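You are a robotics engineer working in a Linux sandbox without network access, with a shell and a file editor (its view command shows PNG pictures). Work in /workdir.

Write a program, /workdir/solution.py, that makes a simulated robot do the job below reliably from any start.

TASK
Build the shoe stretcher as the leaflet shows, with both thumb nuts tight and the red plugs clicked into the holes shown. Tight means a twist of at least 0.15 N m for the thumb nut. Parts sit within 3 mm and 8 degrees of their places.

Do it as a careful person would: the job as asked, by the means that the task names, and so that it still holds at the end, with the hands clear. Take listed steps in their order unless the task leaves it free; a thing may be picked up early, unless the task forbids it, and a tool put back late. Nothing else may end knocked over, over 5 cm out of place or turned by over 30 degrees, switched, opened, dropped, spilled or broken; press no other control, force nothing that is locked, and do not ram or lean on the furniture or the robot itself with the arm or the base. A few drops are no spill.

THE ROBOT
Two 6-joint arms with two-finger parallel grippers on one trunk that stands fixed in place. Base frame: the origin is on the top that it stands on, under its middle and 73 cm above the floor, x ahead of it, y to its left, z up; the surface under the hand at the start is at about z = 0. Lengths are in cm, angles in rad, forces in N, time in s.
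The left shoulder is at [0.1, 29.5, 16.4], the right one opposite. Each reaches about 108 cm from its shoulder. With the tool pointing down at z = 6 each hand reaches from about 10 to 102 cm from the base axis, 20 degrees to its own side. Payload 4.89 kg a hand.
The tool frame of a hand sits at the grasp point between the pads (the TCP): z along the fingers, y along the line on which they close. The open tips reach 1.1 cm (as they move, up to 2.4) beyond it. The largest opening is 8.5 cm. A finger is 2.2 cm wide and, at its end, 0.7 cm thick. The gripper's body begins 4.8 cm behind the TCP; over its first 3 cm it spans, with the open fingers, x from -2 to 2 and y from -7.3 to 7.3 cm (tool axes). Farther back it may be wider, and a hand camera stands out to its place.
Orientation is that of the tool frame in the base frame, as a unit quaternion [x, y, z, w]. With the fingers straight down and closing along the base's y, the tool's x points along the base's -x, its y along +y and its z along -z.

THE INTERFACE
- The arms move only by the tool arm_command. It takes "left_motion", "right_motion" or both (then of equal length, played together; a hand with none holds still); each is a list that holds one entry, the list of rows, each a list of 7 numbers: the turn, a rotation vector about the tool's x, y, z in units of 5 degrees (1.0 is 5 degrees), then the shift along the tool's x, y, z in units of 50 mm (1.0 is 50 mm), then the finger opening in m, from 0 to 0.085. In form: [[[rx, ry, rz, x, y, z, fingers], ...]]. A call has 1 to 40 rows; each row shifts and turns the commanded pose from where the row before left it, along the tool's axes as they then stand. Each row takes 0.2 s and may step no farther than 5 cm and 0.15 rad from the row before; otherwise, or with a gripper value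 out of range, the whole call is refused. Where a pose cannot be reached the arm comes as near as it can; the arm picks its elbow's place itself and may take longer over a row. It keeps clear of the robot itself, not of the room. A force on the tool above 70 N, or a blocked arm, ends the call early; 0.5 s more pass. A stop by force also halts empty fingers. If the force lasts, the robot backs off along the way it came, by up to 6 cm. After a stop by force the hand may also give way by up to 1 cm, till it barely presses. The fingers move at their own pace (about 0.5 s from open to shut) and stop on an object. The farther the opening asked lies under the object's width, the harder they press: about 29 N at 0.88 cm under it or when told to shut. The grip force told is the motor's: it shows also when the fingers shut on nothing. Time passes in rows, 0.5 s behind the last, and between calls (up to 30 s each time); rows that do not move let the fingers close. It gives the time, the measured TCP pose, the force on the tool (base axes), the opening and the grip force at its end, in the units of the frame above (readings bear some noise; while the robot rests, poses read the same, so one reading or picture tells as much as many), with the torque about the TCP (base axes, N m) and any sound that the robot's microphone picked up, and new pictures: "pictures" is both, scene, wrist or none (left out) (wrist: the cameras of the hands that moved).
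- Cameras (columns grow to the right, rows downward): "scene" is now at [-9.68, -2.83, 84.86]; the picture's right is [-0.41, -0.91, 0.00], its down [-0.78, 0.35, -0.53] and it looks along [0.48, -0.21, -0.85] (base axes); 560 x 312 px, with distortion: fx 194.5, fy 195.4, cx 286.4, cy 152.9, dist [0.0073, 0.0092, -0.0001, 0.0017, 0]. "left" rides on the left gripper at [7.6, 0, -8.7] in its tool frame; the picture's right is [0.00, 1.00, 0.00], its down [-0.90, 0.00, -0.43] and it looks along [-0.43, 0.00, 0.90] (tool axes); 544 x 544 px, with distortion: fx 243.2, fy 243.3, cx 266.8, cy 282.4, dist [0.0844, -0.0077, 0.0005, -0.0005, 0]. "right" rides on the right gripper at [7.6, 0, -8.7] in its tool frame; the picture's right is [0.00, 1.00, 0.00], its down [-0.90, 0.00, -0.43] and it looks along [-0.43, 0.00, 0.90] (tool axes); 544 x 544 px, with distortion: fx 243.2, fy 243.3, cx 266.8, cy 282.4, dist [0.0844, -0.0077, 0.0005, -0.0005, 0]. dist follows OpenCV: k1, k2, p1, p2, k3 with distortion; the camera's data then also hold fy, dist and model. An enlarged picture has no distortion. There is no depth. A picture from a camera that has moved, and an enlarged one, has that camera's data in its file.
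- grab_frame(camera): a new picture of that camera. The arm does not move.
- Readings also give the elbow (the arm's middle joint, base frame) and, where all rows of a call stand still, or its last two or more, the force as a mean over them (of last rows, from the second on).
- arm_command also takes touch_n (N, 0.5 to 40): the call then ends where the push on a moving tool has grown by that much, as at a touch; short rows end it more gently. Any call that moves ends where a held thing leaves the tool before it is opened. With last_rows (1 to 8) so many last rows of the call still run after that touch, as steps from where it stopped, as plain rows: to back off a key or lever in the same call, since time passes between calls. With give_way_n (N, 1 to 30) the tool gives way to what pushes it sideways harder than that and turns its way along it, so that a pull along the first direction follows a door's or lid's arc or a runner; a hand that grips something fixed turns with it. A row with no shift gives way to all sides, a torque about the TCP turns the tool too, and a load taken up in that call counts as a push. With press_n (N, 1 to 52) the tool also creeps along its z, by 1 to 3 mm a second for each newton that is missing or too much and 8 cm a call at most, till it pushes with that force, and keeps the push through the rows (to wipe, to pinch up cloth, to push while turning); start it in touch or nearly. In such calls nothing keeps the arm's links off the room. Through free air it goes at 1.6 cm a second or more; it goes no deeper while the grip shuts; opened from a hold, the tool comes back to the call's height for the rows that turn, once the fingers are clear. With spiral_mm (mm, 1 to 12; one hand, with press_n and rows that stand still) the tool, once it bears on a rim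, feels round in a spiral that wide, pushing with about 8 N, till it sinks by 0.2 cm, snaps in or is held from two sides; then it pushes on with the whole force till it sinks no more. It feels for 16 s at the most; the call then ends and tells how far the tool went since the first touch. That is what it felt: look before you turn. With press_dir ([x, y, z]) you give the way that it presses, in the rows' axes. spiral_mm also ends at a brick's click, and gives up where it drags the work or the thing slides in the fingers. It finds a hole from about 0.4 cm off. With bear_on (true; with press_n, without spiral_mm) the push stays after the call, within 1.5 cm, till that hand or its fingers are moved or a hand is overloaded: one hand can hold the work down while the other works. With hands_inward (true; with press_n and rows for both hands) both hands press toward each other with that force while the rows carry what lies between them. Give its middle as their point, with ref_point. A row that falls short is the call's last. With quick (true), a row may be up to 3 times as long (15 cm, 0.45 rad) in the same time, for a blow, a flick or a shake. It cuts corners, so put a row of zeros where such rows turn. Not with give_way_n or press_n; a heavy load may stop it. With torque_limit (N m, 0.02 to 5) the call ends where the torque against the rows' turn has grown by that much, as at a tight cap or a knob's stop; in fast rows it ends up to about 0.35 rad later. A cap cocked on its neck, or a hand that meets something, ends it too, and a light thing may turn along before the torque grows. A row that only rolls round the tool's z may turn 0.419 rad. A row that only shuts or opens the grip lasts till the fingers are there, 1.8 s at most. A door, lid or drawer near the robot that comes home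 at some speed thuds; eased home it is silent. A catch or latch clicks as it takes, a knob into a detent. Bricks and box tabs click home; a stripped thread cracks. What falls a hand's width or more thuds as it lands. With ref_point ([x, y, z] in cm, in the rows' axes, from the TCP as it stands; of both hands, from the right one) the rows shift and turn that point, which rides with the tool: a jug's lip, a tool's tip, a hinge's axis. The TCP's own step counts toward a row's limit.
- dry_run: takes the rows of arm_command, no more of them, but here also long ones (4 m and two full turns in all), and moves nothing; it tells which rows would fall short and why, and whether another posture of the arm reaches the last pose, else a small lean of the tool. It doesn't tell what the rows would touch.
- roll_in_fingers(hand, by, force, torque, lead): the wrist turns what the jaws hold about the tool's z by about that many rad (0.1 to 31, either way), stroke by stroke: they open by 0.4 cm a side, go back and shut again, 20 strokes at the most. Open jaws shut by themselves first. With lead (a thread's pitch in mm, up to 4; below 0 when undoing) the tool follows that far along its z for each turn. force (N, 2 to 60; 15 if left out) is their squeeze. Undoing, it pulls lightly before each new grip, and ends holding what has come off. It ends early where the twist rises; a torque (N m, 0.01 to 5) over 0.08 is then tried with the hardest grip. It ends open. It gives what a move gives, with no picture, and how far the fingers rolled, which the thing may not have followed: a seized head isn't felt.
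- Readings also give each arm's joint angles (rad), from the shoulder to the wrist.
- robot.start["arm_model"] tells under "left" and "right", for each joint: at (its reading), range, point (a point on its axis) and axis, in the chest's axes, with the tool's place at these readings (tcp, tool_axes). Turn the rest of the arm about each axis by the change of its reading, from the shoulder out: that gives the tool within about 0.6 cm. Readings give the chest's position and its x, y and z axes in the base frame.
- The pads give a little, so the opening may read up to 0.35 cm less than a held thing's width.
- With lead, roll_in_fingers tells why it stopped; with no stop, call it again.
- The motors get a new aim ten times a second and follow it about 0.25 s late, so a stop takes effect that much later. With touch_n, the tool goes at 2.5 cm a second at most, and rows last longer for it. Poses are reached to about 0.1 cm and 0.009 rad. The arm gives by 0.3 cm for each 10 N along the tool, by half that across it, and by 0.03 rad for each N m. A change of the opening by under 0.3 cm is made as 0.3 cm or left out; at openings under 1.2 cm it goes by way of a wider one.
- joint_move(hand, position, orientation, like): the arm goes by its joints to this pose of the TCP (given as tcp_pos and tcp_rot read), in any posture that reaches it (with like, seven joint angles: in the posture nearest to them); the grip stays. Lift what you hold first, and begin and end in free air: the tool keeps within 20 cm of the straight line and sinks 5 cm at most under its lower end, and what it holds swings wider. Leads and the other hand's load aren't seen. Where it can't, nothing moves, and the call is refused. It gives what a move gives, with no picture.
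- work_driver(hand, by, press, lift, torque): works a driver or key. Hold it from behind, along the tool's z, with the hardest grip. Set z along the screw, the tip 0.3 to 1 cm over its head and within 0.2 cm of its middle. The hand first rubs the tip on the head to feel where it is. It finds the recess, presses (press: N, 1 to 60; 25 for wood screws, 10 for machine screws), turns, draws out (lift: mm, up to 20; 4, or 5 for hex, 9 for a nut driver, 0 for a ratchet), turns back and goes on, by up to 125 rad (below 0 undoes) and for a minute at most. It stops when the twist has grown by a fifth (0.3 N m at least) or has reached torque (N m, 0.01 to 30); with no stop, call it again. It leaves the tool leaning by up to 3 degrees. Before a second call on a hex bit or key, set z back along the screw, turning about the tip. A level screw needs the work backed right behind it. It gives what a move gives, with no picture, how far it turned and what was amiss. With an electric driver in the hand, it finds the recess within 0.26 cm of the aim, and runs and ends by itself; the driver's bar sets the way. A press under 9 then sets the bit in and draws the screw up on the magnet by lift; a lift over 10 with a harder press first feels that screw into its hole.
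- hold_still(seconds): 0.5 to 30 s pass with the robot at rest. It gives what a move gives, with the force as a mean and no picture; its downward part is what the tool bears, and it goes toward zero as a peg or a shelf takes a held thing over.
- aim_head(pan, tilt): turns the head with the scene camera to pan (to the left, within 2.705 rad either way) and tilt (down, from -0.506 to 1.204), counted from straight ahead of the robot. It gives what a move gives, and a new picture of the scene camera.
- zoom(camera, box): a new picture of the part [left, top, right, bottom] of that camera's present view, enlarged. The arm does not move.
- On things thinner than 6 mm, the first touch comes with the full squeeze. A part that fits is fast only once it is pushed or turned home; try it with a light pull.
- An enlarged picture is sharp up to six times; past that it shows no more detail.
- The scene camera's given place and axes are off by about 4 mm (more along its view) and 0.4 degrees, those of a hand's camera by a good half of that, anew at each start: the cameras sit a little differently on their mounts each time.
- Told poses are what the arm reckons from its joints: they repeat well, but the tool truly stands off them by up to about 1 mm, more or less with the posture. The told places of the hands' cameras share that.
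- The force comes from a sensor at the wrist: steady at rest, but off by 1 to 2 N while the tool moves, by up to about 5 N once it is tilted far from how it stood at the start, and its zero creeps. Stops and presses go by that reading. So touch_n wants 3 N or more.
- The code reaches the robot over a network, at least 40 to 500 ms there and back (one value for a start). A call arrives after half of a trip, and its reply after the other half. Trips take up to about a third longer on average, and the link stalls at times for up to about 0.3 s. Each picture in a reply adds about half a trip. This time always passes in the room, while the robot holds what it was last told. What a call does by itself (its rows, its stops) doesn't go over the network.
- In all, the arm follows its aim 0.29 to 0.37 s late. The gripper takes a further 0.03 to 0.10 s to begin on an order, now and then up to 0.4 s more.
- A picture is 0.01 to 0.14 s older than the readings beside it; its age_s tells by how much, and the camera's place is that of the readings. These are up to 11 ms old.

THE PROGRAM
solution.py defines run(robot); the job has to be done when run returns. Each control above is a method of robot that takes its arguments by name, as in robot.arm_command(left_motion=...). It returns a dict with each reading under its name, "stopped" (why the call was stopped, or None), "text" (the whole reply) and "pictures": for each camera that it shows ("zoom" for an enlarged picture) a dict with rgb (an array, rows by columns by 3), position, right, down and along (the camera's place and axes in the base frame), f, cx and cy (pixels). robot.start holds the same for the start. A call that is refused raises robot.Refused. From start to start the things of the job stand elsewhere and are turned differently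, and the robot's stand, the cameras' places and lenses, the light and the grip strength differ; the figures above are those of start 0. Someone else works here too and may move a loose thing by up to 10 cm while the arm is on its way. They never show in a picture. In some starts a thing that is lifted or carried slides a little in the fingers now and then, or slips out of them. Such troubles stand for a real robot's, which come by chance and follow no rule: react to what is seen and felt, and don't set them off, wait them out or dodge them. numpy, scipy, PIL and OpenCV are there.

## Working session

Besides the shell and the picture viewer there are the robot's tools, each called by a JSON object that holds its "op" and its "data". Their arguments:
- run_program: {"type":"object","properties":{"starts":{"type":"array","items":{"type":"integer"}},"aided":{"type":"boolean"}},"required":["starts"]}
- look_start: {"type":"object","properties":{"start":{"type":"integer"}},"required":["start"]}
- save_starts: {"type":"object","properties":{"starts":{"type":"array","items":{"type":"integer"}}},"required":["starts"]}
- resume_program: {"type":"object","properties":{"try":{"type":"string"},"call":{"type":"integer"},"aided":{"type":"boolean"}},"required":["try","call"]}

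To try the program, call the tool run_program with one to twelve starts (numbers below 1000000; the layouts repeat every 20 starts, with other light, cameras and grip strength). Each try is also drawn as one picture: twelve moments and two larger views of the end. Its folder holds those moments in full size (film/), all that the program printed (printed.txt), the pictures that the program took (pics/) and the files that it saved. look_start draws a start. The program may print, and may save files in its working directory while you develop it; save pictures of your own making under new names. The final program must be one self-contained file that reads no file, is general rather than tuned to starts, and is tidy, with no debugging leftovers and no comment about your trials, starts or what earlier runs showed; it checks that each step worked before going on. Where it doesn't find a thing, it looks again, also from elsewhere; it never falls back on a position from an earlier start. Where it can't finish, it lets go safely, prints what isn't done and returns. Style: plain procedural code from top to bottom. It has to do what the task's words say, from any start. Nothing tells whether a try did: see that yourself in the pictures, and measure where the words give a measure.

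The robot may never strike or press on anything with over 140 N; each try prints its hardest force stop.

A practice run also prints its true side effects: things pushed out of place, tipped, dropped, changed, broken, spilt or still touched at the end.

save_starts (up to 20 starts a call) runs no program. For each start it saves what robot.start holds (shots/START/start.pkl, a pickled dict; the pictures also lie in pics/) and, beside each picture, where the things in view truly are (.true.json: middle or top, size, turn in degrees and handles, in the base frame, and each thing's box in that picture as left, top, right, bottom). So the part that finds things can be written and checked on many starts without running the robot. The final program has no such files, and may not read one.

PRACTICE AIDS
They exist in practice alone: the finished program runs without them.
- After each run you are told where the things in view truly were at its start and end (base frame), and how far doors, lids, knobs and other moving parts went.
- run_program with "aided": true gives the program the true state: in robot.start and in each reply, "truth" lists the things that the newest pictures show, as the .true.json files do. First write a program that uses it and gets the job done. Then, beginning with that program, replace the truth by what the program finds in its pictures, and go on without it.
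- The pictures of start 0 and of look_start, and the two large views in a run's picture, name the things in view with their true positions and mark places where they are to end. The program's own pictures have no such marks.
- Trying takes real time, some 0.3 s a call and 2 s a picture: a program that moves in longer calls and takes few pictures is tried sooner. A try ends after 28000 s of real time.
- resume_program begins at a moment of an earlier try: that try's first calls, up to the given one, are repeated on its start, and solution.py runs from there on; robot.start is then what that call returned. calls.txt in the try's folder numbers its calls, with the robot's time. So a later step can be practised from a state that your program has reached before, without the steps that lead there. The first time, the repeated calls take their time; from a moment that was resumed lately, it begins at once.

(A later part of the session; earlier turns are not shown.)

{"op": "run_program", "data": {"starts": [68,0,6,17], "aided": true}}

```text
start 68: the program ran to its end; ended at 1297 s after 538 calls; force stops 0; side effects: none; picture: runs/013_start68/film.png
truly, at the start (base frame, cm): stretcher spindle middle [29.0, -0.5, 4.0], turned -90.0 degrees; left wooden toe half middle [29.8, 25.9, 3.1], turned -86.0 degrees; right wooden toe half middle [24.4, -26.8, 3.1], turned -105.0 degrees; brass hinge plate middle [42.5, 7.0, 1.9], turned -90.0 degrees; wooden heel block middle [41.0, -1.8, 3.1], turned -18.0 degrees; thumb nut middle [37.2, 16.6, 1.7], turned -124.0 degrees; thumb nut middle [45.3, 30.0, 1.7], turned 101.0 degrees; stretcher leaflet middle [61.6, -5.2, 13.3], turned -89.0 degrees; drilled plug block middle [40.5, -29.0, 1.9],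 turned -90.0 degrees
truly, at the end (base frame, cm): stretcher spindle middle [30.6, 1.7, 4.0], turned -84.0 degrees; left wooden toe half middle [34.2, -8.2, 3.5], turned -83.0 degrees; right wooden toe half middle [29.3, -8.8, 3.5], turned -84.0 degrees; brass hinge plate middle [31.1, -2.8, 5.7], turned -83.0 degrees; wooden heel block middle [30.0, 6.6, 3.5], turned -84.0 degrees; thumb nut middle [29.0, -3.0, 6.6], turned -141.0 degrees; thumb nut middle [33.2, -2.5, 6.6], turned 27.0 degrees; red bunion plug middle [34.3, -8.2, 4.2], turned -24.0 degrees; red bunion plug middle [33.9, -13.4, 4.2], turned -84.0 degrees; red bunion plug middle [30.0, -11.3, 4.2], turned -52.0 degrees; drilled plug block middle [40.5, -29.0, 1.9], turned -90.0 degrees
fit_half: the left half does not go on
fit_half: the stretcher has moved
fit_heel: the heel is not in the fingers
The stretcher is built.

start 0: the program ran to its end; ended at 280 s after 210 calls; force stops 0; side effects: none; picture: runs/013_start0/film.png
truly, at the start (base frame, cm): stretcher spindle middle [26.6, -12.7, 4.0], turned -176.0 degrees; left wooden toe half middle [29.8, 15.9, 3.1], turned -86.0 degrees; right wooden toe half middle [20.2, -22.7, 3.1], turned 169.0 degrees; brass hinge plate middle [42.5, -3.0, 1.9], turned -90.0 degrees; wooden heel block middle [45.3, -14.3, 3.1], turned 77.0 degrees; thumb nut middle [35.0, 0.1, 1.7], turned -29.0 degrees; thumb nut middle [37.4, 18.6, 1.7], turned 167.0 degrees; red bunion plug middle [40.5, -34.4, 3.0], turned -90.0 degrees; red bunion plug middle [40.5, -39.0, 3.0], turned -90.0 degrees; red bunion plug middle [40.5, -43.6, 3.0], turned -90.0 degrees; drilled plug block middle [40.5, -39.0, 1.9], turned -90.0 degrees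; stretcher leaflet middle [60.9, -19.4, 13.3], turned -91.0 degrees; blue work board middle [34.5, -13.0, 0.9], turned -90.0 degrees
truly, at the end (base frame, cm): stretcher spindle middle [26.6, -12.7, 4.0], turned -176.0 degrees; left wooden toe half middle [29.8, 15.9, 3.1], turned -86.0 degrees; right wooden toe half middle [20.2, -22.7, 3.1], turned 169.0 degrees; brass hinge plate middle [42.5, -3.0, 1.9], turned -90.0 degrees; wooden heel block middle [45.3, -14.3, 3.1], turned 77.0 degrees; thumb nut middle [35.0, 0.1, 1.7], turned -29.0 degrees; thumb nut middle [37.4, 18.6, 1.7], turned 167.0 degrees; red bunion plug middle [40.5, -34.4, 3.0], turned -90.0 degrees; red bunion plug middle [40.5, -39.0, 3.0], turned -90.0 degrees; red bunion plug middle [40.5, -43.6, 3.0], turned -90.0 degrees; drilled plug block middle [40.5, -39.0, 1.9], turned -90.0 degrees; stretcher leaflet middle [60.9, -19.4, 13.3], turned -91.0 degrees
tune_camera: the views of the spindle do not agree
tune_camera: the views of the spindle do not agree
tune_camera: the views of the spindle do not agree
tune_camera: the views of the spindle do not agree
tune_camera: the views of the spindle do not agree
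Stopped, as the views of the spindle do not agree. Not fitted: left half, right half, plate, nut 1, nut 2, heel, plug 1, plug 2, plug 3.

start 6: the program ran to its end; ended at 249 s after 220 calls; force stops 0; side effects: none; picture: runs/013_start6/film.png
truly, at the start (base frame, cm): stretcher spindle middle [23.6, 4.9, 4.0], turned -89.0 degrees; left wooden toe half middle [24.2, 31.3, 3.1], turned -85.0 degrees; right wooden toe half middle [20.9, -19.8, 3.1], turned 78.0 degrees; brass hinge plate middle [37.0, 12.6, 1.9], turned -89.0 degrees; wooden heel block middle [39.8, 4.6, 3.1], turned -73.0 degrees; thumb nut middle [33.7, 7.0, 1.7], turned 128.0 degrees; thumb nut middle [31.9, 26.3, 1.7], turned -4.0 degrees; red bunion plug middle [35.3, -18.8, 3.0], turned -89.0 degrees; red bunion plug middle [35.4, -23.4, 3.0], turned -89.0 degrees; red bunion plug middle [35.4, -28.0, 3.0], turned -89.0 degrees; stretcher leaflet middle [55.5, 2.0, 13.3], turned -90.0 degrees; blue work board middle [29.1, 2.5, 0.9], turned -89.0 degrees; drilled plug block middle [35.4, -23.4, 1.9], turned -89.0 degrees
truly, at the end (base frame, cm): stretcher spindle middle [26.4, 6.0, 4.0], turned -82.0 degrees; left wooden toe half middle [24.2, 31.3, 3.1], turned -85.0 degrees; right wooden toe half middle [20.9, -19.8, 3.1], turned 78.0 degrees; brass hinge plate middle [37.0, 12.6, 1.9], turned -89.0 degrees; wooden heel block middle [39.8, 4.6, 3.1], turned -73.0 degrees; thumb nut middle [33.7, 7.0, 1.7], turned 128.0 degrees; thumb nut middle [31.9, 26.3, 1.7], turned -4.0 degrees; red bunion plug middle [35.3, -18.8, 3.0], turned -89.0 degrees; red bunion plug middle [35.4, -23.4, 3.0], turned -89.0 degrees; red bunion plug middle [35.4, -28.0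, 3.0], turned -89.0 degrees; drilled plug block middle [35.4, -23.4, 1.9], turned -89.0 degrees
fit_half: the right hand has no grip on the left half
fit_half: the right hand has no grip on the left half
fit_half: the right hand has no grip on the left half
fit_half: the right hand has no grip on the left half
fit_half: the right hand has no grip on the left half
Stopped, as the right hand has no grip on the left half. Not fitted: left half, right half, plate, nut 1, nut 2, heel, plug 1, plug 2, plug 3.

start 17: the program ran to its end; ended at 777 s after 487 calls; force stops 0; side effects: none; picture: runs/013_start17/film.png
truly, at the start (base frame, cm): stretcher spindle middle [22.6, -14.9, 4.0], turned 95.0 degrees; left wooden toe half middle [29.8, 35.9, 3.1], turned -86.0 degrees; right wooden toe half middle [31.8, -14.0, 3.1], turned 80.0 degrees; brass hinge plate middle [42.5, 17.0, 1.9], turned -90.0 degrees; wooden heel block middle [43.6, -1.2, 3.1], turned -30.0 degrees; thumb nut middle [34.9, -1.3, 1.7], turned 180.0 degrees; thumb nut middle [18.2, 23.2, 1.0], turned 129.0 degrees; red bunion plug middle [40.5, -14.4, 3.0], turned -90.0 degrees; red bunion plug middle [40.5, -19.0, 3.0], turned -90.0 degrees; red bunion plug middle [40.5, -23.6, 3.0], turned -90.0 degrees; stretcher leaflet middle [60.7, 2.9, 13.3], turned -89.0 degrees; blue work board middle [34.5, 7.0, 0.9], turned -90.0 degrees; drilled plug block middle [40.5, -19.0, 1.9], turned -90.0 degrees
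truly, at the end (base frame, cm): stretcher spindle middle [32.3, 16.3, 4.0], turned -111.0 degrees; left wooden toe half middle [31.0, 5.8, 3.5], turned -111.0 degrees; right wooden toe half middle [26.4, 7.5, 3.5], turned -111.0 degrees; brass hinge plate middle [30.7, 12.1, 5.7], turned -110.0 degrees; wooden heel block middle [43.6, -1.2, 3.1], turned -30.0 degrees; thumb nut middle [32.7, 11.3, 6.6], turned 133.0 degrees; thumb nut middle [18.2, 23.2, 1.0], turned 129.0 degrees; red bunion plug middle [40.5, -14.4, 3.0], turned -90.0 degrees; red bunion plug middle [40.5, -19.0, 3.0], turned -90.0 degrees; red bunion plug middle [40.5, -23.6, 3.0], turned -90.0 degrees; drilled plug block middle [40.5, -19.0, 1.9], turned -90.0 degrees
fit_nut: the right hand has no grip on the nut 2
fit_nut: the right hand has no grip on the nut 2
fit_nut: the right hand has no grip on the nut 2
fit_nut: the right hand has no grip on the nut 2
fit_nut: the right hand has no grip on the nut 2
Stopped, as the right hand has no grip on the nut 2. Not fitted: nut 2, heel, plug 1, plug 2, plug 3.
```

```bash
cd /workdir; grep -n "^==\|PRINT\|<-\|END" runs/013_start68/log.txt | cut -c1-200 | head -130
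```

```text
3:== survey [4s]
55:== read_leaflet [58s]
58:   <- read_leaflet [(1, 0), (-1, 1), (1, 2)]
59:== tune_camera right [65s]
60:== inspect right spindle [65s]
75:== calibrate right [91s]
76:   <- calibrate [ 0.2   0.1  -0.26] [-0.1  0.1  0. ] [29.01 -5.06  1.05] yaw -90.1 lean [0.  0.4] misfit 0.88
77:== tune_camera left [91s]
78:== inspect left spindle [91s]
94:== calibrate left [121s]
95:   <- calibrate [-0.06  0.15 -0.25] [ 0.   0.1 -0.1] [28.99 -4.99  1.01] yaw -90.2 lean [-0.   0.3] misfit 1.77
96:== lay_spindle [121s]
97:== spindle_place [121s]
98:   <- spindle_place [30.2  -2.65  1.  ] yaw -90.0 lean [0. 0.]
99:== take right spindle [122s]
100:== inspect right spindle [122s]
115:== set_down right [155s]
120:== inspect right spindle [162s]
123:== fit_half left half 1 [167s]
124:== take left left half [167s]
125:== inspect left left half [167s]
140:== put_on left spindle [191s]
190:PRINT fit_half: the left half does not go on
191:== clear_hands [383s]
193:== set_down left [386s]
200:== fit_half left half 1 [410s]
201:== take left left half [410s]
202:== inspect left left half [410s]
216:== put_on left spindle [437s]
219:PRINT fit_half: the stretcher has moved
220:== clear_hands [447s]
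222:== set_down left [449s]
229:== inspect right spindle [470s]
233:== find spindle [477s]
241:== fit_half left half 1 [493s]
242:== take left left half [493s]
243:== inspect left left half [493s]
258:== put_on left spindle [524s]
267:   <- put_on [0.   2.1  0.38] yaw 0.0 lean [0. 0.]
270:== press_down left [566s]
276:   <- press_down -0.08030882556822228
277:== check_seat left left half [587s]
280:== fit_half right half -1 [589s]
281:== take right right half [589s]
282:== inspect right right half [589s]
296:== put_on right spindle [620s]
306:   <- put_on [ 0.   -2.1   0.38] yaw 0.0 lean [0. 0.]
309:== press_down right [662s]
315:   <- press_down -0.10657922250494956
316:== check_seat right right half [688s]
319:== fit_plate [689s]
320:== take left plate [689s]
321:== inspect left plate [689s]
335:== put_on left spindle [719s]
346:   <- put_on [0.   0.   4.58] yaw 0.0 lean [0. 0.]
349:== check_seat left plate [760s]
352:== fit_nut nut 1 1 [762s]
353:== take left nut 1 [762s]
354:== inspect left nut 1 [762s]
367:== put_on left spindle [784s]
376:   <- put_on [0.   2.1  4.88] yaw 30.0 lean [0. 0.]
379:== screw_tight nut 1 [806s]
380:== hold_knob [806s]
381:== inspect left spindle [806s]
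408:== check_seat right nut 1 [1419s]
411:== fit_nut nut 2 -1 [1420s]
412:== take left nut 2 [1420s]
413:== inspect left nut 2 [1420s]
427:== put_on left spindle [1436s]
437:   <- put_on [ 0.   -2.1   4.88] yaw 60.0 lean [0. 0.]
440:== screw_tight nut 2 [1453s]
441:== hold_knob [1453s]
442:== inspect left spindle [1453s]
472:== check_seat right nut 2 [2042s]
475:== fit_heel [2043s]
476:== take right heel [2043s]
477:== inspect right heel [2043s]
490:PRINT fit_heel: the heel is not in the fingers
491:== clear_hands [2060s]
496:== fit_heel [2063s]
497:== take right heel [2063s]
498:== inspect right heel [2063s]
501:== find heel [2066s]
517:== put_on right spindle [2088s]
526:   <- put_on [-9.2   0.    0.38] yaw 0.0 lean [0. 0.]
530:== check_seat right heel [2118s]
533:== fit_plug plug 1 1 0 [2119s]
534:== take right plug 1 [2119s]
535:== inspect right plug 1 [2119s]
548:== put_on right left half [2136s]
557:   <- put_on [5.8  2.6  2.98] yaw 180.0 lean [0. 0.]
565:== check_seat right plug 1 [2175s]
568:== fit_plug plug 2 -1 1 [2176s]
569:== take right plug 2 [2176s]
570:== inspect right plug 2 [2176s]
584:== put_on right right half [2197s]
594:   <- put_on [ 8.4  -2.1   2.98] yaw 120.0 lean [0. 0.]
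602:== check_seat right plug 2 [2238s]
605:== fit_plug plug 3 1 2 [2239s]
606:== take right plug 3 [2239s]
607:== inspect right plug 3 [2239s]
621:== put_on right left half [2257s]
630:   <- put_on [10.9   1.5   2.98] yaw 90.0 lean [0. 0.]
638:== check_seat right plug 3 [2296s]
641:PRINT The stretcher is built.
644:END [2300s] 538 calls
```

View /workdir/runs/013_start68/film.png

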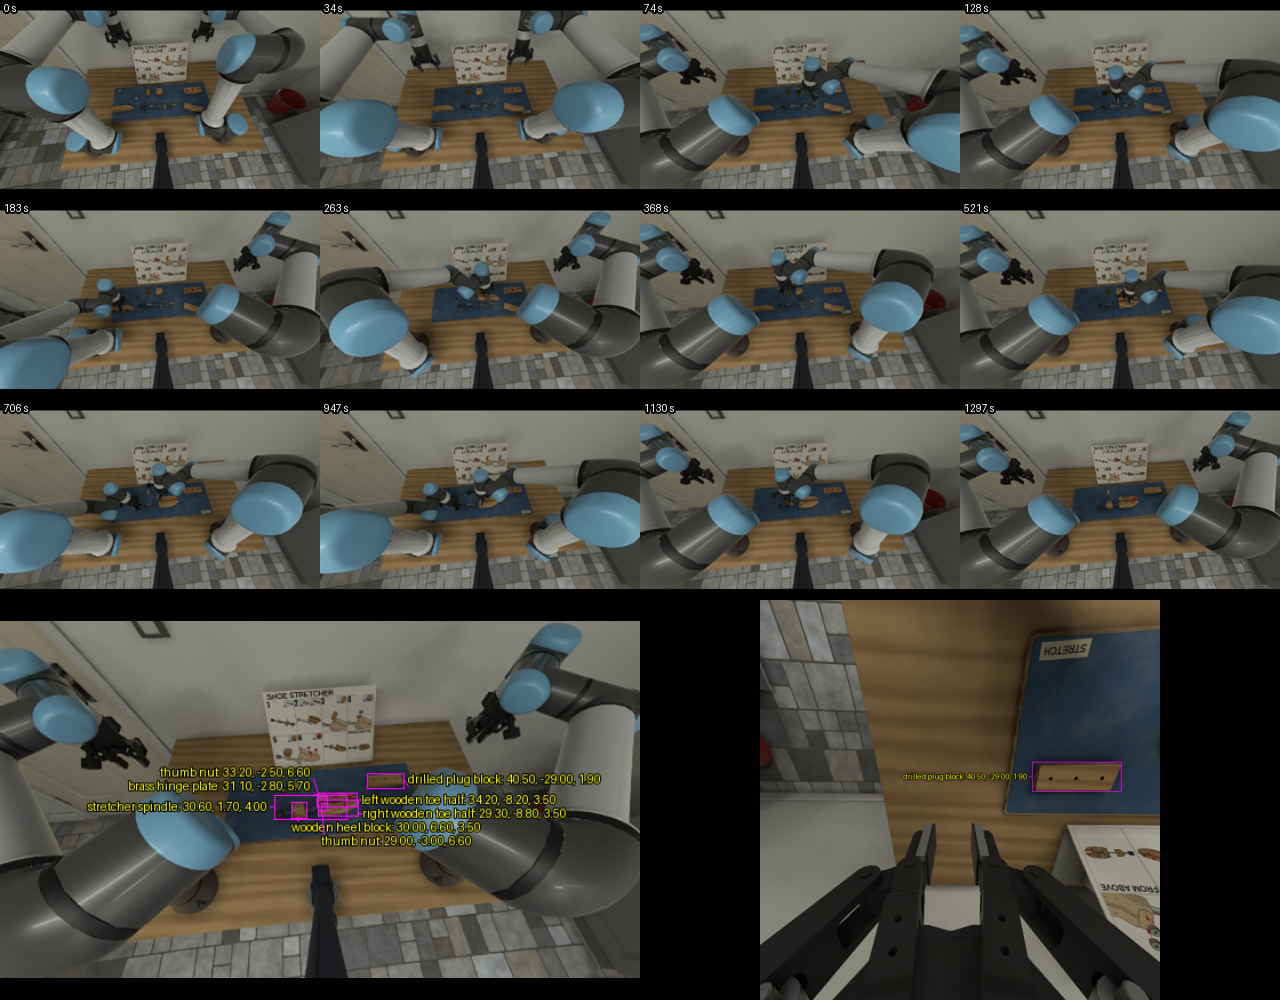

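```bash
cd /workdir && sed -n 96,279p runs/013_start68/log.txt | cut -c1-260
```

```text
== lay_spindle [121s]
== spindle_place [121s]
   <- spindle_place [30.2  -2.65  1.  ] yaw -90.0 lean [0. 0.]
== take right spindle [122s]
== inspect right spindle [122s]
   #70 t116 L 24  [37.76 52.06 27.82] y0.3 F[0.13, 0.49, 0.36] T[0.05, 0.02, -0.02] w8.53 g0.1 
   #72 t121 R 19  [34.26  4.87 16.15] y44.8 F[-0.02, 0.44, 0.12] T[0.05, -0.03, 0.0] w8.53 g0.1 
  fit015 v[34] spindle q 0.79 [29.   -5.06  1.05] yaw -90.1 lean [-0.2  0.5] | moved [0.07 0.01 0.04] [-0.2 -0.1  0.2] | true-fit [-0.02  0.05  0.01] yaw -90.0 tilt 0
   #75 t128 R 22  [29.06 -0.52 12.34] y-89.8 F[0.23, 0.43, 0.17] T[-0.03, 0.07, -0.01] w2.52 g0.2 
   #76 t132 R 13 {'touch_n': 8} [29.05 -0.58  7.12] y-90.3 F[0.2, 0.14, 0.13] T[-0.05, 0.05, 0.0] w2.52 g0.1 
  fit016 v[34, 35] spindle q 0.77 [29.01 -5.06  1.04] yaw -90.1 lean [-0.1  0.2] | moved [ 0.01 -0.01 -0.  ] [-0.2 -0.1 -0.1] | true-fit [-0.03  0.06  0.02] yaw -90.0 tilt 0
  fit017 v[35] spindle q 0.76 [29.02 -5.08  1.02] yaw -90.2 lean [-0.1 -0.2] | moved [ 0.02  0.01 -0.01] [ 0.4  0.  -0. ] | true-fit [-0.02  0.08  0.03] yaw -90.0 tilt 0
   #78 t134 R 3  [29.04 -0.56  7.  ] y-90.3 F[0.04, 0.01, 0.28] T[-0.02, -0.01, 0.0] w2.52 g0.0 
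   #79 t136 R 8 {'touch_n': 6} [29.05 -0.56  4.09] y-90.3 F[-0.09, 0.29, 0.55] T[-0.03, -0.01, 0.01] w2.52 g0.1 
   #80 t138 R 1  [29.03 -0.57  4.09] y-90.2 F[-0.85, -0.27, 1.08] T[0.07, -0.09, 0.04] w0.73 g38.9 
   #81 t140 R 6  [29.04 -0.49  5.57] y-90.3 F[-0.22, 0.03, -2.88] T[-0.07, -0.05, -0.02] w0.73 g38.3 
   #82 t142 R 6  [28.98 -0.55 12.26] y-90.3 F[-0.44, -0.24, -3.03] T[-0.06, 0.02, -0.01] w0.73 g39.0 
  fit018 v[36] spindle q 0.65 [28.99 -5.08  9.28] yaw -90.4 lean [-0.4  0. ] | moved [0.03 0.03 0.07] [-0.1 -0.3 -0.3] | true-fit [-0.02  0.06 -0.09] yaw -90.0 tilt 0
   #84 t145 R 6  [30.2   1.84 12.27] y-90.3 F[-0.39, -0.02, -2.75] T[-0.04, -0.07, -0.01] w0.73 g38.6 
== set_down right [155s]
   #85 t147 R 5  [30.16  1.91  5.51] y-89.8 F[0.14, 0.16, -2.81] T[-0.04, -0.03, 0.01] w0.73 g39.1 
   #86 t150 R 10 {'touch_n': 4} [30.12  1.85  4.11] y-89.8 F[0.1, 0.1, -2.2] T[-0.08, 0.01, 0.01] w0.73 g39.5 stopped in row 9 (right hand): the force on the tool changed by as much as was asked; the commanded pose now lies on the row's line, as far along as t
   #87 t151 R 1  [30.13  1.86  4.11] y-89.8 F[-0.16, 0.34, -0.39] T[-0.07, -0.01, 0.0] w1.95 g0.1 
   #88 t153 R 8  [30.12  1.89 12.2 ] y-89.8 F[-0.29, -0.16, -0.44] T[0.06, -0.04, -0.02] w1.95 g0.1 
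== inspect right spindle [162s]
   #90 t159 R 22  [35.37  7.36 16.35] y45.7 F[-0.42, -0.25, -0.14] T[0.08, -0.08, -0.01] w1.95 g0.0 
  fit019 v[37] spindle q 0.78 [30.14 -2.63  1.07] yaw -89.9 lean [-0.1  0.4] | moved [-0.04 -0.03 -0.04] [-0.4  0.   0.1] | true-fit [-0.05  0.12 -0.01] yaw -90.0 tilt 0
== fit_half left half 1 [167s]
== take left left half [167s]
== inspect left left half [167s]
   #92 t164 R 20  [ 38.03 -52.04  27.99] y0.1 F[-0.04, -0.21, 0.18] T[-0.05, 0.0, 0.0] w1.95 g0.0 
   #94 t168 L 12  [37.23 25.15 15.22] y-6.2 F[-0.22, -0.28, -0.23] T[-0.05, -0.01, 0.0] w8.53 g0.0 
  fit020 v[38] left half q 0.73 [29.07 31.72  1.05] yaw -86.2 lean [0.3 0.2] | moved [-0.02  0.03  0.17] [-0.6 -0.   0.3] | true-fit [-0.   -0.14 -0.02] yaw -86.0 tilt 0
   #97 t173 L 15  [29.73 26.83 12.38] y-86.1 F[0.46, -0.28, 0.14] T[0.1, 0.08, 0.0] w5.72 g0.1 
   #98 t177 L 12 {'touch_n': 8} [29.73 26.83  7.62] y-86.1 F[-0.43, 0.38, 0.02] T[-0.05, -0.04, 0.02] w5.72 g0.0 
  fit021 v[38, 39] left half q 0.73 [29.04 31.72  1.19] yaw -86.2 lean [0.6 0.6] | moved [-0.01 -0.03  0.17] [-0.5  0.7  0. ] | true-fit [ 0.01 -0.13 -0.12] yaw -86.0 tilt 0
  fit022 v[39] left half q 0.78 [29.04 31.65  1.09] yaw -86.2 lean [0.3 0.4] | moved [ 0.06 -0.   -0.1 ] [ 0.2 -0.4 -0. ] | true-fit [ 0.01 -0.08 -0.06] yaw -86.0 tilt 0
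   #100 t179 L 3  [29.73 26.84  7.62] y-86.6 F[-0.7, 0.05, -0.02] T[0.01, -0.11, 0.02] w5.72 g0.1 
   #101 t180 L 3  [29.73 26.83  7.62] y-86.1 F[-0.2, 0.18, 0.56] T[-0.04, -0.05, 0.0] w5.72 g0.1 
   #102 t183 L 8 {'touch_n': 6} [29.75 26.83  4.62] y-86.1 F[-0.57, -0.04, 0.28] T[-0.01, -0.06, -0.01] w5.72 g0.0 
   #103 t184 L 1  [29.75 26.83  4.64] y-86.1 F[-0.71, 0.17, 1.48] T[-0.08, -0.01, -0.03] w3.87 g38.9 
   #104 t186 L 6  [29.76 26.82  6.11] y-86.1 F[-0.46, -0.04, -1.41] T[0.01, -0.12, -0.02] w3.87 g38.7 
   #105 t189 L 6  [29.81 26.81 12.28] y-86.1 F[-0.58, 0.35, -1.05] T[-0.07, -0.05, -0.01] w3.87 g38.9 
  fit023 v[40] left half q 0.81 [29.17 31.65  8.71] yaw -86.8 lean [0.2 0.5] | moved [ 0.03  0.05 -0.08] [-0.1  0.1 -0.7] | true-fit [ 0.04 -0.07 -0.08] yaw -87.0 tilt 0
== put_on left spindle [191s]
   #109 t195 L 19  [26.92 -8.69 12.25] y-89.0 F[-0.4, 0.05, -0.81] T[-0.05, -0.08, 0.0] w3.85 g38.0 
  fit024 v[41] spindle q 0.85 [30.2  -2.54  1.05] yaw -90.0 lean [ 0.2 -0.1] | moved [-0.07  0.04 -0.01] [ 0.1  0.2 -0.1] | true-fit [-0.09  0.06 -0.01] yaw -90.0 tilt 0
  fit025 v[41] spindle q 0.85 [30.2  -2.54  1.05] yaw -90.0 lean [ 0.2 -0.1] | moved [-0.  0.  0.] [0. 0. 0.] | true-fit [-0.09  0.06 -0.02] yaw -90.0 tilt 0
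   #111 t198 L 7  [32.66 -7.39 11.78] y-89.0 F[-0.56, 0.29, -0.35] T[-0.02, -0.07, 0.0] w3.85 g38.8 
  fit026 v[42] left half q 0.81 [32.3  -2.77  8.04] yaw -90.0 lean [0.8 1.4] | moved [ 0.26 -0.03 -0.17] [-1.7  0.4 -0.3] | true-fit [ 0.   -0.2  -0.05] yaw -90.0 tilt 1
   #113 t200 L 3  [32.51 -7.16 11.07] y-89.4 F[0.02, 0.04, -0.71] T[0.02, -0.03, 0.0] w3.85 g39.0 
  fit027 v[43] left half q 0.84 [32.31 -2.66  7.17] yaw -90.5 lean [-0.3 -0.3] | moved [ 0.07  0.04 -0.1 ] [ 0.3 -0.4 -0.1] | true-fit [ 0.   -0.05 -0.  ] yaw -90.0 tilt 1
   #115 t202 L 7  [32.54 -7.07 11.02] y-89.4 F[-0.46, 0.42, -1.08] T[-0.06, -0.08, -0.02] w3.85 g38.5 
   #116 t205 L 7  [32.51 -7.04 11.01] y-89.2 F[-0.07, -0.12, -1.07] T[0.1, -0.06, 0.02] w3.85 g38.3 
   #117 t211 L 40 {'touch_n': 6} [32.45 -7.05  7.32] y-89.2 F[0.2, 0.1, 1.0] T[0.02, 0.04, 0.01] w3.85 g38.7 stopped in row 28 (left hand): the force on the tool changed by as much as was asked; the commanded pose now lies on the row's line, as far along as th
   #118 t215 L 12  [32.39 -7.03 11.22] y-89.2 F[-0.61, 0.59, -1.24] T[-0.09, -0.06, -0.02] w3.85 g39.0 
   #119 t216 L 3  [32.47 -7.15 11.05] y-88.7 F[-0.45, 0.41, -0.85] T[-0.09, -0.03, 0.0] w3.85 g39.1 
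   #120 t218 L 3  [32.58 -7.04 11.16] y-89.1 F[-0.4, 0.08, -0.69] T[-0.02, -0.05, -0.01] w3.85 g38.5 
  fit028 v[44] left half q 0.83 [32.35 -2.48  7.27] yaw -90.2 lean [ 0.2 -0.3] | moved [-0.02 -0.01 -0.02] [-0.  0.  0.] | true-fit [ 0.03 -0.11 -0.06] yaw -90.0 tilt 0
   #122 t221 L 7  [32.55 -7.13 11.14] y-89.2 F[-0.02, -0.12, -0.56] T[0.07, 0.01, 0.0] w3.85 g38.8 
   #123 t223 L 7  [32.52 -7.13 11.12] y-89.2 F[-0.41, 0.42, -0.77] T[0.03, -0.03, -0.01] w3.85 g38.9 
   #124 t227 L 40 {'touch_n': 6} [32.63 -7.16  8.98] y-89.2 F[-0.8, 0.5, -0.9] T[-0.03, -0.09, 0.0] w3.8 g38.0 stopped in row 18 (left hand): the force on the tool changed by as much as was asked; the commanded pose now lies on the row's line, as far along as 
   #125 t230 L 8  [32.62 -7.06 11.27] y-89.2 F[-0.38, 0.09, -1.24] T[-0.03, -0.04, -0.02] w3.8 g39.0 
   #126 t231 L 3  [32.5  -7.14 11.13] y-88.7 F[-0.36, -0.19, -1.4] T[0.03, -0.05, -0.02] w3.8 g38.8 
  fit029 v[45] left half q 0.34 [32.21 -2.48  7.45] yaw -89.3 lean [ 2.4 -0.2] | moved [-0.1  -0.02  0.21] [0.1 2.3 0.5] | true-fit [-0.02 -0.14 -0.21] yaw -89.0 tilt 8
   #128 t234 L 3  [32.55 -7.03 11.12] y-89.4 F[-0.25, -0.18, -1.51] T[0.01, -0.06, 0.01] w3.8 g38.7 
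   #129 t236 L 7  [32.55 -6.99 11.09] y-89.4 F[-0.21, -0.17, -1.15] T[0.0, -0.06, 0.01] w3.8 g38.6 
   #130 t238 L 7  [32.59 -6.9  11.13] y-89.5 F[-0.27, -0.11, -0.93] T[0.02, -0.03, -0.01] w3.8 g38.5 
   #131 t241 L 7  [32.54 -6.89 11.1 ] y-89.5 F[-0.19, 0.41, -0.57] T[-0.07, -0.02, -0.02] w3.8 g38.8 
   #132 t243 L 40 {'touch_n': 6} [32.55 -6.84 10.14] y-89.5 F[-0.6, 0.1, -1.2] T[0.0, -0.1, 0.0] w3.8 g38.4 stopped in row 9 (left hand): the force on the tool changed by as much as was asked; the commanded pose now lies on the row's line, as far along as the 
   #133 t245 L 5  [32.57 -6.88 11.28] y-89.5 F[-0.09, -0.35, -0.85] T[0.13, -0.01, -0.01] w3.8 g38.6 
   #134 t247 L 3  [32.56 -7.05 11.09] y-89.5 F[-0.22, 0.01, -0.51] T[0.03, -0.01, 0.01] w3.8 g38.7 
  fit030 v[46] left half q 0.35 [32.28 -2.43  7.58] yaw -89.6 lean [5.4 0.2] | moved [-0.1  -0.05  0.34] [-0.3  5.1  0.5] | true-fit [ 0.03 -0.1  -0.14] yaw -90.0 tilt 10
   #136 t249 L 3  [32.48 -6.75 11.2 ] y-89.5 F[-0.26, -0.17, -0.95] T[0.03, -0.02, -0.01] w3.8 g38.9 
   #137 t251 L 7  [32.54 -6.87 11.15] y-89.7 F[-0.19, 0.29, -0.87] T[0.01, -0.05, 0.0] w3.8 g38.6 
   #138 t254 L 7  [32.52 -6.96 11.16] y-89.6 F[-0.66, 0.04, -1.0] T[0.05, -0.14, 0.0] w3.8 g38.3 
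   #139 t256 L 7  [32.57 -7.01 11.19] y-89.7 F[-0.4, 0.02, -0.65] T[0.02, -0.03, 0.01] w3.8 g38.6 
   #140 t260 L 40 {'touch_n': 6} [32.61 -6.97  8.98] y-89.6 F[0.0, -0.3, -1.2] T[0.05, -0.03, 0.01] w3.8 g38.0 stopped in row 17 (left hand): the force on the tool changed by as much as was asked; the commanded pose now lies on the row's line, as far along as 
   #141 t263 L 8  [32.62 -6.98 11.24] y-89.5 F[-0.1, -0.16, -1.15] T[0.07, -0.05, -0.01] w3.8 g38.9 
   #142 t264 L 3  [32.52 -6.89 11.17] y-90.1 F[-0.05, 0.33, -1.0] T[-0.07, -0.05, -0.01] w3.8 g38.9 
  fit031 v[47] left half q 0.39 [32.3  -2.52  7.53] yaw -89.9 lean [4.6 0.3] | moved [-0.08 -0.01  0.27] [-0.5  4.3  0.3] | true-fit [-0.07 -0.03 -0.07] yaw -90.0 tilt 8
   #144 t266 L 3  [32.47 -6.58 11.25] y-90.2 F[-0.6, -0.31, -1.29] T[0.12, -0.1, 0.02] w3.8 g39.1 
   #145 t269 L 7  [32.55 -6.64 11.21] y-90.3 F[-0.02, 0.54, -0.62] T[-0.07, -0.02, 0.0] w3.8 g38.9 
   #146 t271 L 7  [32.62 -6.58 11.27] y-90.3 F[0.2, 0.65, -1.11] T[-0.07, -0.03, -0.01] w3.8 g39.1 
   #147 t274 L 7  [32.64 -6.63 11.24] y-90.4 F[-0.17, 0.59, -1.09] T[-0.04, -0.08, -0.01] w3.8 g38.8 
   #148 t278 L 40 {'touch_n': 6} [32.62 -6.64  8.93] y-90.3 F[0.3, -0.8, -1.4] T[-0.1, -0.04, -0.01] w3.8 g39.0 stopped in row 20 (left hand): the force on the tool changed by as much as was asked; the commanded pose now lies on the row's line, as far along as
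   #149 t281 L 8  [32.61 -6.65 11.37] y-90.2 F[-0.07, 0.46, -3.27] T[-0.11, -0.09, -0.04] w3.8 g39.1 
   #150 t282 L 3  [32.51 -6.63 11.21] y-90.2 F[-0.4, 0.17, -0.88] T[0.01, -0.11, 0.0] w3.8 g38.6 
  fit032 v[48] left half q 0.84 [32.32 -2.45  7.57] yaw -90.3 lean [3.3 0.7] | moved [-0.09  0.01  0.3 ] [-0.9  2.9 -0.5] | true-fit [-0.06 -0.04 -0.03] yaw -90.0 tilt 3
   #152 t284 L 3  [32.39 -6.48 11.18] y-89.9 F[-0.28, -0.07, -0.84] T[0.05, -0.08, 0.0] w3.8 g38.6 
   #153 t287 L 7  [32.41 -6.49 11.08] y-90.4 F[0.28, -0.07, -0.64] T[0.05, -0.02, 0.0] w3.8 g38.2 
   #154 t289 L 7  [32.3  -6.53 11.07] y-90.3 F[0.01, 0.04, -0.61] T[0.09, -0.04, -0.01] w3.8 g38.5 
   #155 t293 L 40 {'touch_n': 6} [32.33 -6.56  9.44] y-90.3 F[0.2, -0.1, 1.4] T[-0.05, -0.06, 0.0] w3.8 g38.5 stopped in row 15 (left hand): the force on the tool changed by as much as was asked; the commanded pose now lies on the row's line, as far along as t
   #156 t295 L 7  [32.26 -6.44 11.27] y-90.3 F[0.17, 0.05, -1.1] T[0.03, -0.02, -0.03] w3.8 g38.5 
PRINT fit_half: the left half does not go on
== clear_hands [383s]
   #157 t297 L 4  [32.26 -6.46 12.31] y-90.3 F[-0.19, 0.15, -1.09] T[0.06, -0.05, -0.01] w3.8 g38.6 
== set_down left [386s]
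   #158 t302 L 20  [29.43 27.71  6.52] y-86.1 F[0.12, 1.18, 0.53] T[0.0, -0.01, -0.01] w3.8 g38.7 
   #159 t305 L 10 {'touch_n': 4} [29.47 27.75  5.63] y-86.1 F[-0.6, 1.06, 1.18] T[-0.05, -0.08, 0.01] w3.8 g38.9 
   #160 t306 L 1  [29.48 27.74  5.63] y-86.1 F[-0.54, 0.23, 0.56] T[0.06, -0.11, 0.03] w5.12 g0.0 
   #161 t308 L 7  [29.44 27.72 12.31] y-86.1 F[-0.52, 0.07, 0.07] T[0.03, -0.12, 0.0] w5.12 g0.0 
   #162 t310 R 1  [ 38.03 -52.03  27.99] y0.2 F[0.0, 0.72, 0.19] T[-0.11, 0.0, -0.01] w2.76 g0.1 
   #163 t311 R 3  [ 38.02 -52.01  28.1 ] y0.1 F[-0.06, 0.69, -0.09] T[-0.09, 0.01, 0.0] w2.76 g0.1 
== fit_half left half 1 [410s]
== take left left half [410s]
== inspect left left half [410s]
   #165 t315 L 15  [37.37 25.17 16.13] y-6.1 F[-0.35, 0.39, 0.07] T[-0.06, -0.04, -0.01] w5.12 g0.1 
  fit033 v[49] left half q 0.73 [28.83 31.85  1.06] yaw -84.9 lean [0.2 0.3] | moved [-0.18 -0.2  -0.68] [-0.3  0.3  1.2] | true-fit [ 0.   -0.1  -0.04] yaw -85.0 tilt 0
   #168 t321 L 15  [29.56 26.96 12.25] y-85.1 F[-0.01, 0.26, 0.07] T[0.01, 0.01, 0.01] w5.72 g0.0 
   #169 t324 L 12 {'touch_n': 8} [29.73 26.92  7.57] y-85.1 F[-0.37, 0.17, -0.61] T[0.0, -0.05, 0.02] w5.72 g0.1 
  fit034 v[49, 50] left half q 0.75 [28.81 31.86  1.15] yaw -84.9 lean [0.6 0.5] | moved [-0.01 -0.03  0.11] [-0.5  0.6  0. ] | true-fit [ 0.01 -0.09 -0.09] yaw -85.0 tilt 0
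  fit035 v[50] left half q 0.78 [28.81 31.8   1.06] yaw -84.9 lean [0.2 0.4] | moved [ 0.06 -0.   -0.09] [ 0.2 -0.3 -0. ] | true-fit [ 0.02 -0.05 -0.03] yaw -85.0 tilt 0
   #171 t326 L 3  [29.62 27.06  7.56] y-84.5 F[-0.27, -0.04, 0.44] T[0.08, -0.03, 0.01] w5.72 g0.1 
   #172 t328 L 3  [29.64 26.96  7.66] y-85.1 F[0.38, 0.15, -0.21] T[-0.01, 0.07, -0.01] w5.72 g0.1 
   #173 t330 L 9 {'touch_n': 6} [29.61 26.97  4.63] y-85.1 F[0.04, 0.3, 0.26] T[-0.02, -0.04, 0.0] w5.72 g0.1 
   #174 t332 L 1  [29.59 26.97  4.64] y-85.1 F[-0.93, 0.69, 1.93] T[-0.08, -0.03, -0.01] w3.87 g39.1 
   #175 t334 L 6  [29.56 26.95  6.09] y-85.1 F[-0.48, 0.57, -1.56] T[-0.07, -0.09, -0.02] w3.87 g38.8 
   #176 t336 L 6  [29.53 26.95 12.26] y-85.1 F[-0.71, 0.33, -1.26] T[-0.06, -0.05, -0.03] w3.87 g38.7 
  fit036 v[51] left half q 0.81 [28.81 31.81  8.66] yaw -85.7 lean [0.1 0.3] | moved [ 0.01  0.04 -0.06] [-0.2  0.1 -0.8] | true-fit [ 0.   -0.05 -0.04] yaw -85.0 tilt 0
== put_on left spindle [437s]
   #180 t342 L 19  [27.   -8.59 12.3 ] y-89.1 F[-0.25, 0.14, -1.21] T[-0.06, -0.05, 0.01] w3.87 g38.0 
  fit037 v[52] spindle q 0.31 [30.29 -2.88  1.09] yaw -85.0 lean [ 0.1 -0. ] | moved [0.34 0.09 0.04] [-0.1 -0.1  4.9] | true-fit [ 1.    0.11 -0.04] yaw -85.0 tilt 0
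PRINT fit_half: the stretcher has moved
== clear_hands [447s]
   #182 t344 L 3  [27.   -8.59 12.38] y-89.1 F[-0.52, 0.29, -1.44] T[-0.04, -0.06, 0.01] w3.87 g39.5 
== set_down left [449s]
   #183 t349 L 21  [29.75 27.07  6.23] y-84.3 F[0.42, -0.35, -0.26] T[0.08, 0.02, 0.02] w3.87 g39.2 
   #184 t352 L 10 {'touch_n': 4} [29.74 26.97  4.63] y-84.3 F[0.3, 0.1, -0.1] T[-0.07, 0.07, -0.01] w3.87 g38.8 stopped in row 9 (left hand): the force on the tool changed by as much as was asked; the commanded pose now lies on the row's line, as far along as 
   #185 t353 L 1  [29.73 26.97  4.63] y-84.3 F[0.34, 0.02, -0.24] T[0.04, 0.05, 0.01] w5.12 g0.0 
   #186 t356 L 8  [29.73 26.97 12.26] y-84.3 F[-0.45, 0.41, -0.15] T[0.0, -0.01, -0.01] w5.12 g0.1 
   #187 t357 R 1  [ 38.02 -52.01  28.09] y0.1 F[-0.06, 0.71, -0.1] T[-0.09, 0.0, -0.01] w3.56 g0.0 
   #188 t358 R 3  [ 38.04 -52.04  28.19] y0.1 F[0.06, 0.37, -0.2] T[-0.1, 0.06, 0.0] w3.56 g0.0 
== inspect right spindle [470s]
   #189 t362 L 15  [37.98 52.05 28.06] y0.2 F[-0.34, -0.24, 0.12] T[0.12, -0.05, -0.01] w5.12 g0.0 
   #191 t368 R 20  [35.3   7.45 16.2 ] y45.8 F[0.17, 0.81, 0.03] T[-0.03, 0.03, 0.0] w3.56 g0.1 
  fit038 v[53] spindle q 0.19 [29.85 -2.93  1.18] yaw -89.2 lean [-0.5  9.8] | moved [ 0.39 -0.34  0.13] [-9.9 -0.7  0.7] | true-fit [ 0.61  0.11 -0.06] yaw -85.0 tilt 0
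== find spindle [477s]
   #193 t373 R 20  [ 37.96 -52.03  27.81] y-0.1 F[0.07, -0.02, 0.14] T[-0.06, -0.02, -0.01] w3.56 g0.1 
   #195 t378 L 17  [40.23  2.   22.27] y0.1 F[0.15, -0.65, -0.05] T[0.03, 0.07, -0.04] w5.12 g0.0 
  search v54 spindle: 0.64 [31.24 -2.81  1.  ] yaw -85.0 lean [-0.3  0.1] ; 0.22 [31.25 -2.8   1.02] yaw 94.9 lean [-1.3  2.2] ; 0.17 [30.48  4.65  0.94] yaw -83.7 lean [-1.3  2.7]  | true-fit [0.04 0.01 0.08] yaw -85.0 tilt 0
  search v55 spindle: 0.66 [31.26 -2.79  1.02] yaw -85.0 lean [-0.3  0.4] ; 0.25 [31.25 -2.79  1.01] yaw 95.0 lean [-0.3  0.9] ; 0.14 [30.48  4.65  0.82] yaw -83.1 lean [ 1.7 -2. ]  | true-fit [ 0.01 -0.01  0.05] yaw -85.0 tilt 0
   #198 t385 L 17  [38.1  52.09 27.9 ] y0.0 F[0.13, 0.77, -0.12] T[-0.03, -0.01, 0.0] w5.12 g0.1 
   #200 t390 R 20  [36.28  7.13 16.05] y44.8 F[-0.02, 0.45, 0.06] T[0.03, -0.04, 0.0] w3.56 g0.1 
  fit039 v[56] spindle q 0.77 [31.31 -2.85  1.06] yaw -84.9 lean [-0.2  0.4] | moved [0.07 0.05 0.04] [0.  0.2 0.1] | true-fit [-0.04  0.06  0.  ] yaw -85.0 tilt 0
== fit_half left half 1 [493s]
== take left left half [493s]
== inspect left left half [493s]
   #202 t396 R 20  [ 38.16 -52.04  27.98] y0.1 F[0.11, -0.17, 0.16] T[-0.07, 0.06, -0.01] w3.56 g0.1 
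   #204 t400 L 12  [37.37 25.3  15.43] y-6.1 F[0.06, -0.67, 0.23] T[0.05, -0.04, 0.0] w5.12 g0.0 
  fit040 v[57] left half q 0.73 [28.97 31.86  1.06] yaw -85.0 lean [0.2 0.2] | moved [-0.04  0.01  0.04] [-0.1  0.1 -0.1] | true-fit [-0.02 -0.11 -0.04] yaw -85.0 tilt 0
   #207 t405 L 15  [29.78 27.   12.36] y-84.6 F[0.23, -0.04, 0.35] T[0.02, 0.04, 0.01] w5.72 g0.1 
   #208 t408 L 12 {'touch_n': 8} [29.75 26.98  7.6 ] y-85.1 F[0.04, -0.23, 0.33] T[0.07, 0.02, 0.01] w5.72 g0.0 
  fit041 v[57, 58] left half q 0.75 [28.95 31.86  1.07] yaw -85.0 lean [0.3 0.2] | moved [-0.01 -0.02  0.04] [-0.2  0.3 -0. ] | true-fit [-0.01 -0.1  -0.04] yaw -85.0 tilt 0
  fit042 v[58] left half q 0.80 [28.94 31.84  1.04] yaw -85.0 lean [0.2 0.2] | moved [ 0.02 -0.02 -0.03] [ 0.1 -0.1 -0. ] | true-fit [ 0.01 -0.09 -0.02] yaw -85.0 tilt 0
   #210 t410 L 3  [29.77 27.08  7.49] y-85.1 F[0.32, 0.26, 0.36] T[-0.04, 0.02, 0.01] w5.72 g0.1 
   #211 t412 L 3  [29.75 26.98  7.58] y-85.1 F[0.13, 0.0, 0.0] T[-0.02, 0.04, 0.0] w5.72 g0.1 
   #212 t415 L 9 {'touch_n': 6} [29.71 27.    4.63] y-85.1 F[0.01, 0.14, 0.37] T[-0.02, 0.0, 0.02] w5.72 g0.1 
   #213 t416 L 1  [29.69 27.01  4.65] y-85.1 F[-0.37, 0.34, 1.01] T[0.02, 0.02, 0.01] w3.87 g38.3 
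   #214 t418 L 6  [29.72 26.97  6.07] y-85.1 F[-0.62, -0.13, -1.24] T[0.04, -0.08, -0.02] w3.87 g38.7 
   #215 t420 L 6  [29.73 26.94 12.31] y-85.1 F[-0.13, -0.14, -0.89] T[0.09, 0.02, 0.0] w3.87 g39.0 
  fit043 v[59] left half q 0.81 [29.03 31.79  8.68] yaw -85.9 lean [0.1 0.4] | moved [ 0.01  0.07 -0.04] [-0.4  0.1 -0.9] | true-fit [-0.   -0.12  0.04] yaw -86.0 tilt 0
== put_on left spindle [524s]
   #219 t426 L 19  [28.42 -9.22 12.16] y-84.2 F[0.3, 0.04, -0.9] T[-0.06, 0.07, 0.0] w3.87 g39.0 
  fit044 v[60] spindle q 0.83 [31.34 -2.81  1.06] yaw -85.0 lean [ 0.1 -0.1] | moved [-0.03  0.01  0.01] [ 0.1  0.1 -0.1] | true-fit [-0.05  0.04 -0.02] yaw -85.0 tilt 0
  fit045 v[60] spindle q 0.84 [31.34 -2.81  1.07] yaw -85.0 lean [ 0.2 -0.1] | moved [-0. -0.  0.] [0. 0. 0.] | true-fit [-0.04  0.04 -0.03] yaw -85.0 tilt 0
   #221 t429 L 7  [34.23 -7.43 11.8 ] y-84.2 F[0.18, 0.11, -0.5] T[-0.03, 0.04, 0.01] w3.87 g38.7 
  fit046 v[61] left half q 0.83 [33.47 -2.6   8.2 ] yaw -85.0 lean [0.2 0.1] | moved [ 0.01 -0.01  0.03] [-0.   0.1  0. ] | true-fit [-0.02 -0.14  0.03] yaw -85.0 tilt 0
   #223 t431 L 3  [34.13 -7.43 10.88] y-84.2 F[0.14, -0.12, -1.18] T[0.04, 0.04, 0.01] w3.87 g38.2 
  fit047 v[62] left half q 0.82 [33.41 -2.62  7.28] yaw -85.0 lean [ 0.2 -0.4] | moved [0.01 0.01 0.02] [0.  0.1 0. ] | true-fit [-0.04 -0.13 -0.06] yaw -85.0 tilt 1
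   #225 t441 L 40 {'touch_n': 6} [34.22 -7.47  5.25] y-84.2 F[0.4, 0.6, 0.6] T[-0.09, 0.01, 0.01] w3.87 g38.2 stopped in row 40 (left hand): the force on the tool changed by as much as was asked; the commanded pose now lies on the row's line, as far along as t
   <- put_on [0.   2.1  0.38] yaw 0.0 lean [0. 0.]
   #226 t443 L 1  [34.22 -7.47  5.25] y-84.2 F[-0.04, 0.5, 0.44] T[-0.1, -0.02, 0.01] w4.21 g0.1 
   #227 t445 L 7  [34.19 -7.44 12.29] y-84.2 F[-0.59, 0.54, -0.15] T[-0.08, -0.09, -0.02] w4.21 g0.0 
== press_down left [566s]
   #228 t447 L 3  [34.18 -8.2  12.29] y-85.4 F[-0.1, 0.35, 0.2] T[-0.09, -0.01, -0.01] w0.0 g29.4 
   #229 t450 L 11 {'touch_n': 8} [34.07 -8.2   8.  ] y-84.8 F[-0.03, 0.4, 0.22] T[-0.07, -0.04, 0.01] w0.0 g28.5 
   #230 t454 L 16 {'touch_n': 4} [34.09 -8.24  6.38] y-84.8 F[0.1, 0.0, 0.5] T[0.03, 0.0, 0.01] w0.0 g29.1 stopped in row 15 (left hand): the force on the tool changed by as much as was asked; the commanded pose now lies on the row's line, as far along as the 
   #231 t455 L 5 {'press_n': 12} [34.09 -8.25  6.36] y-84.8 F[-2.02, 2.55, 11.46] T[0.14, 0.05, 0.01] w0.0 g28.4 
   #232 t458 L 6  [34.05 -8.22 11.84] y-84.8 F[-0.47, -0.06, -0.06] T[0.04, -0.07, -0.03] w4.0 g0.1 
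   <- press_down -0.08030882556822228
== check_seat left left half [587s]
  fit048 v[63] spindle q 0.87 [31.34 -2.78  1.04] yaw -85.2 lean [0.1 0.1] | moved [-0.03  0.01 -0.02] [-0.2 -0.1 -0.2] | true-fit [-0.07 -0.    0.01] yaw -85.0 tilt 0
  fit049 v[63] left half q 0.75 [33.41 -2.66  1.45] yaw -85.3 lean [ 0.2 -0.3] | moved [ 0.05 -0.03  0.04] [ 0.4  0.1 -0.1] | true-fit [-0.01 -0.08 -0.03] yaw -85.0 tilt 0
```

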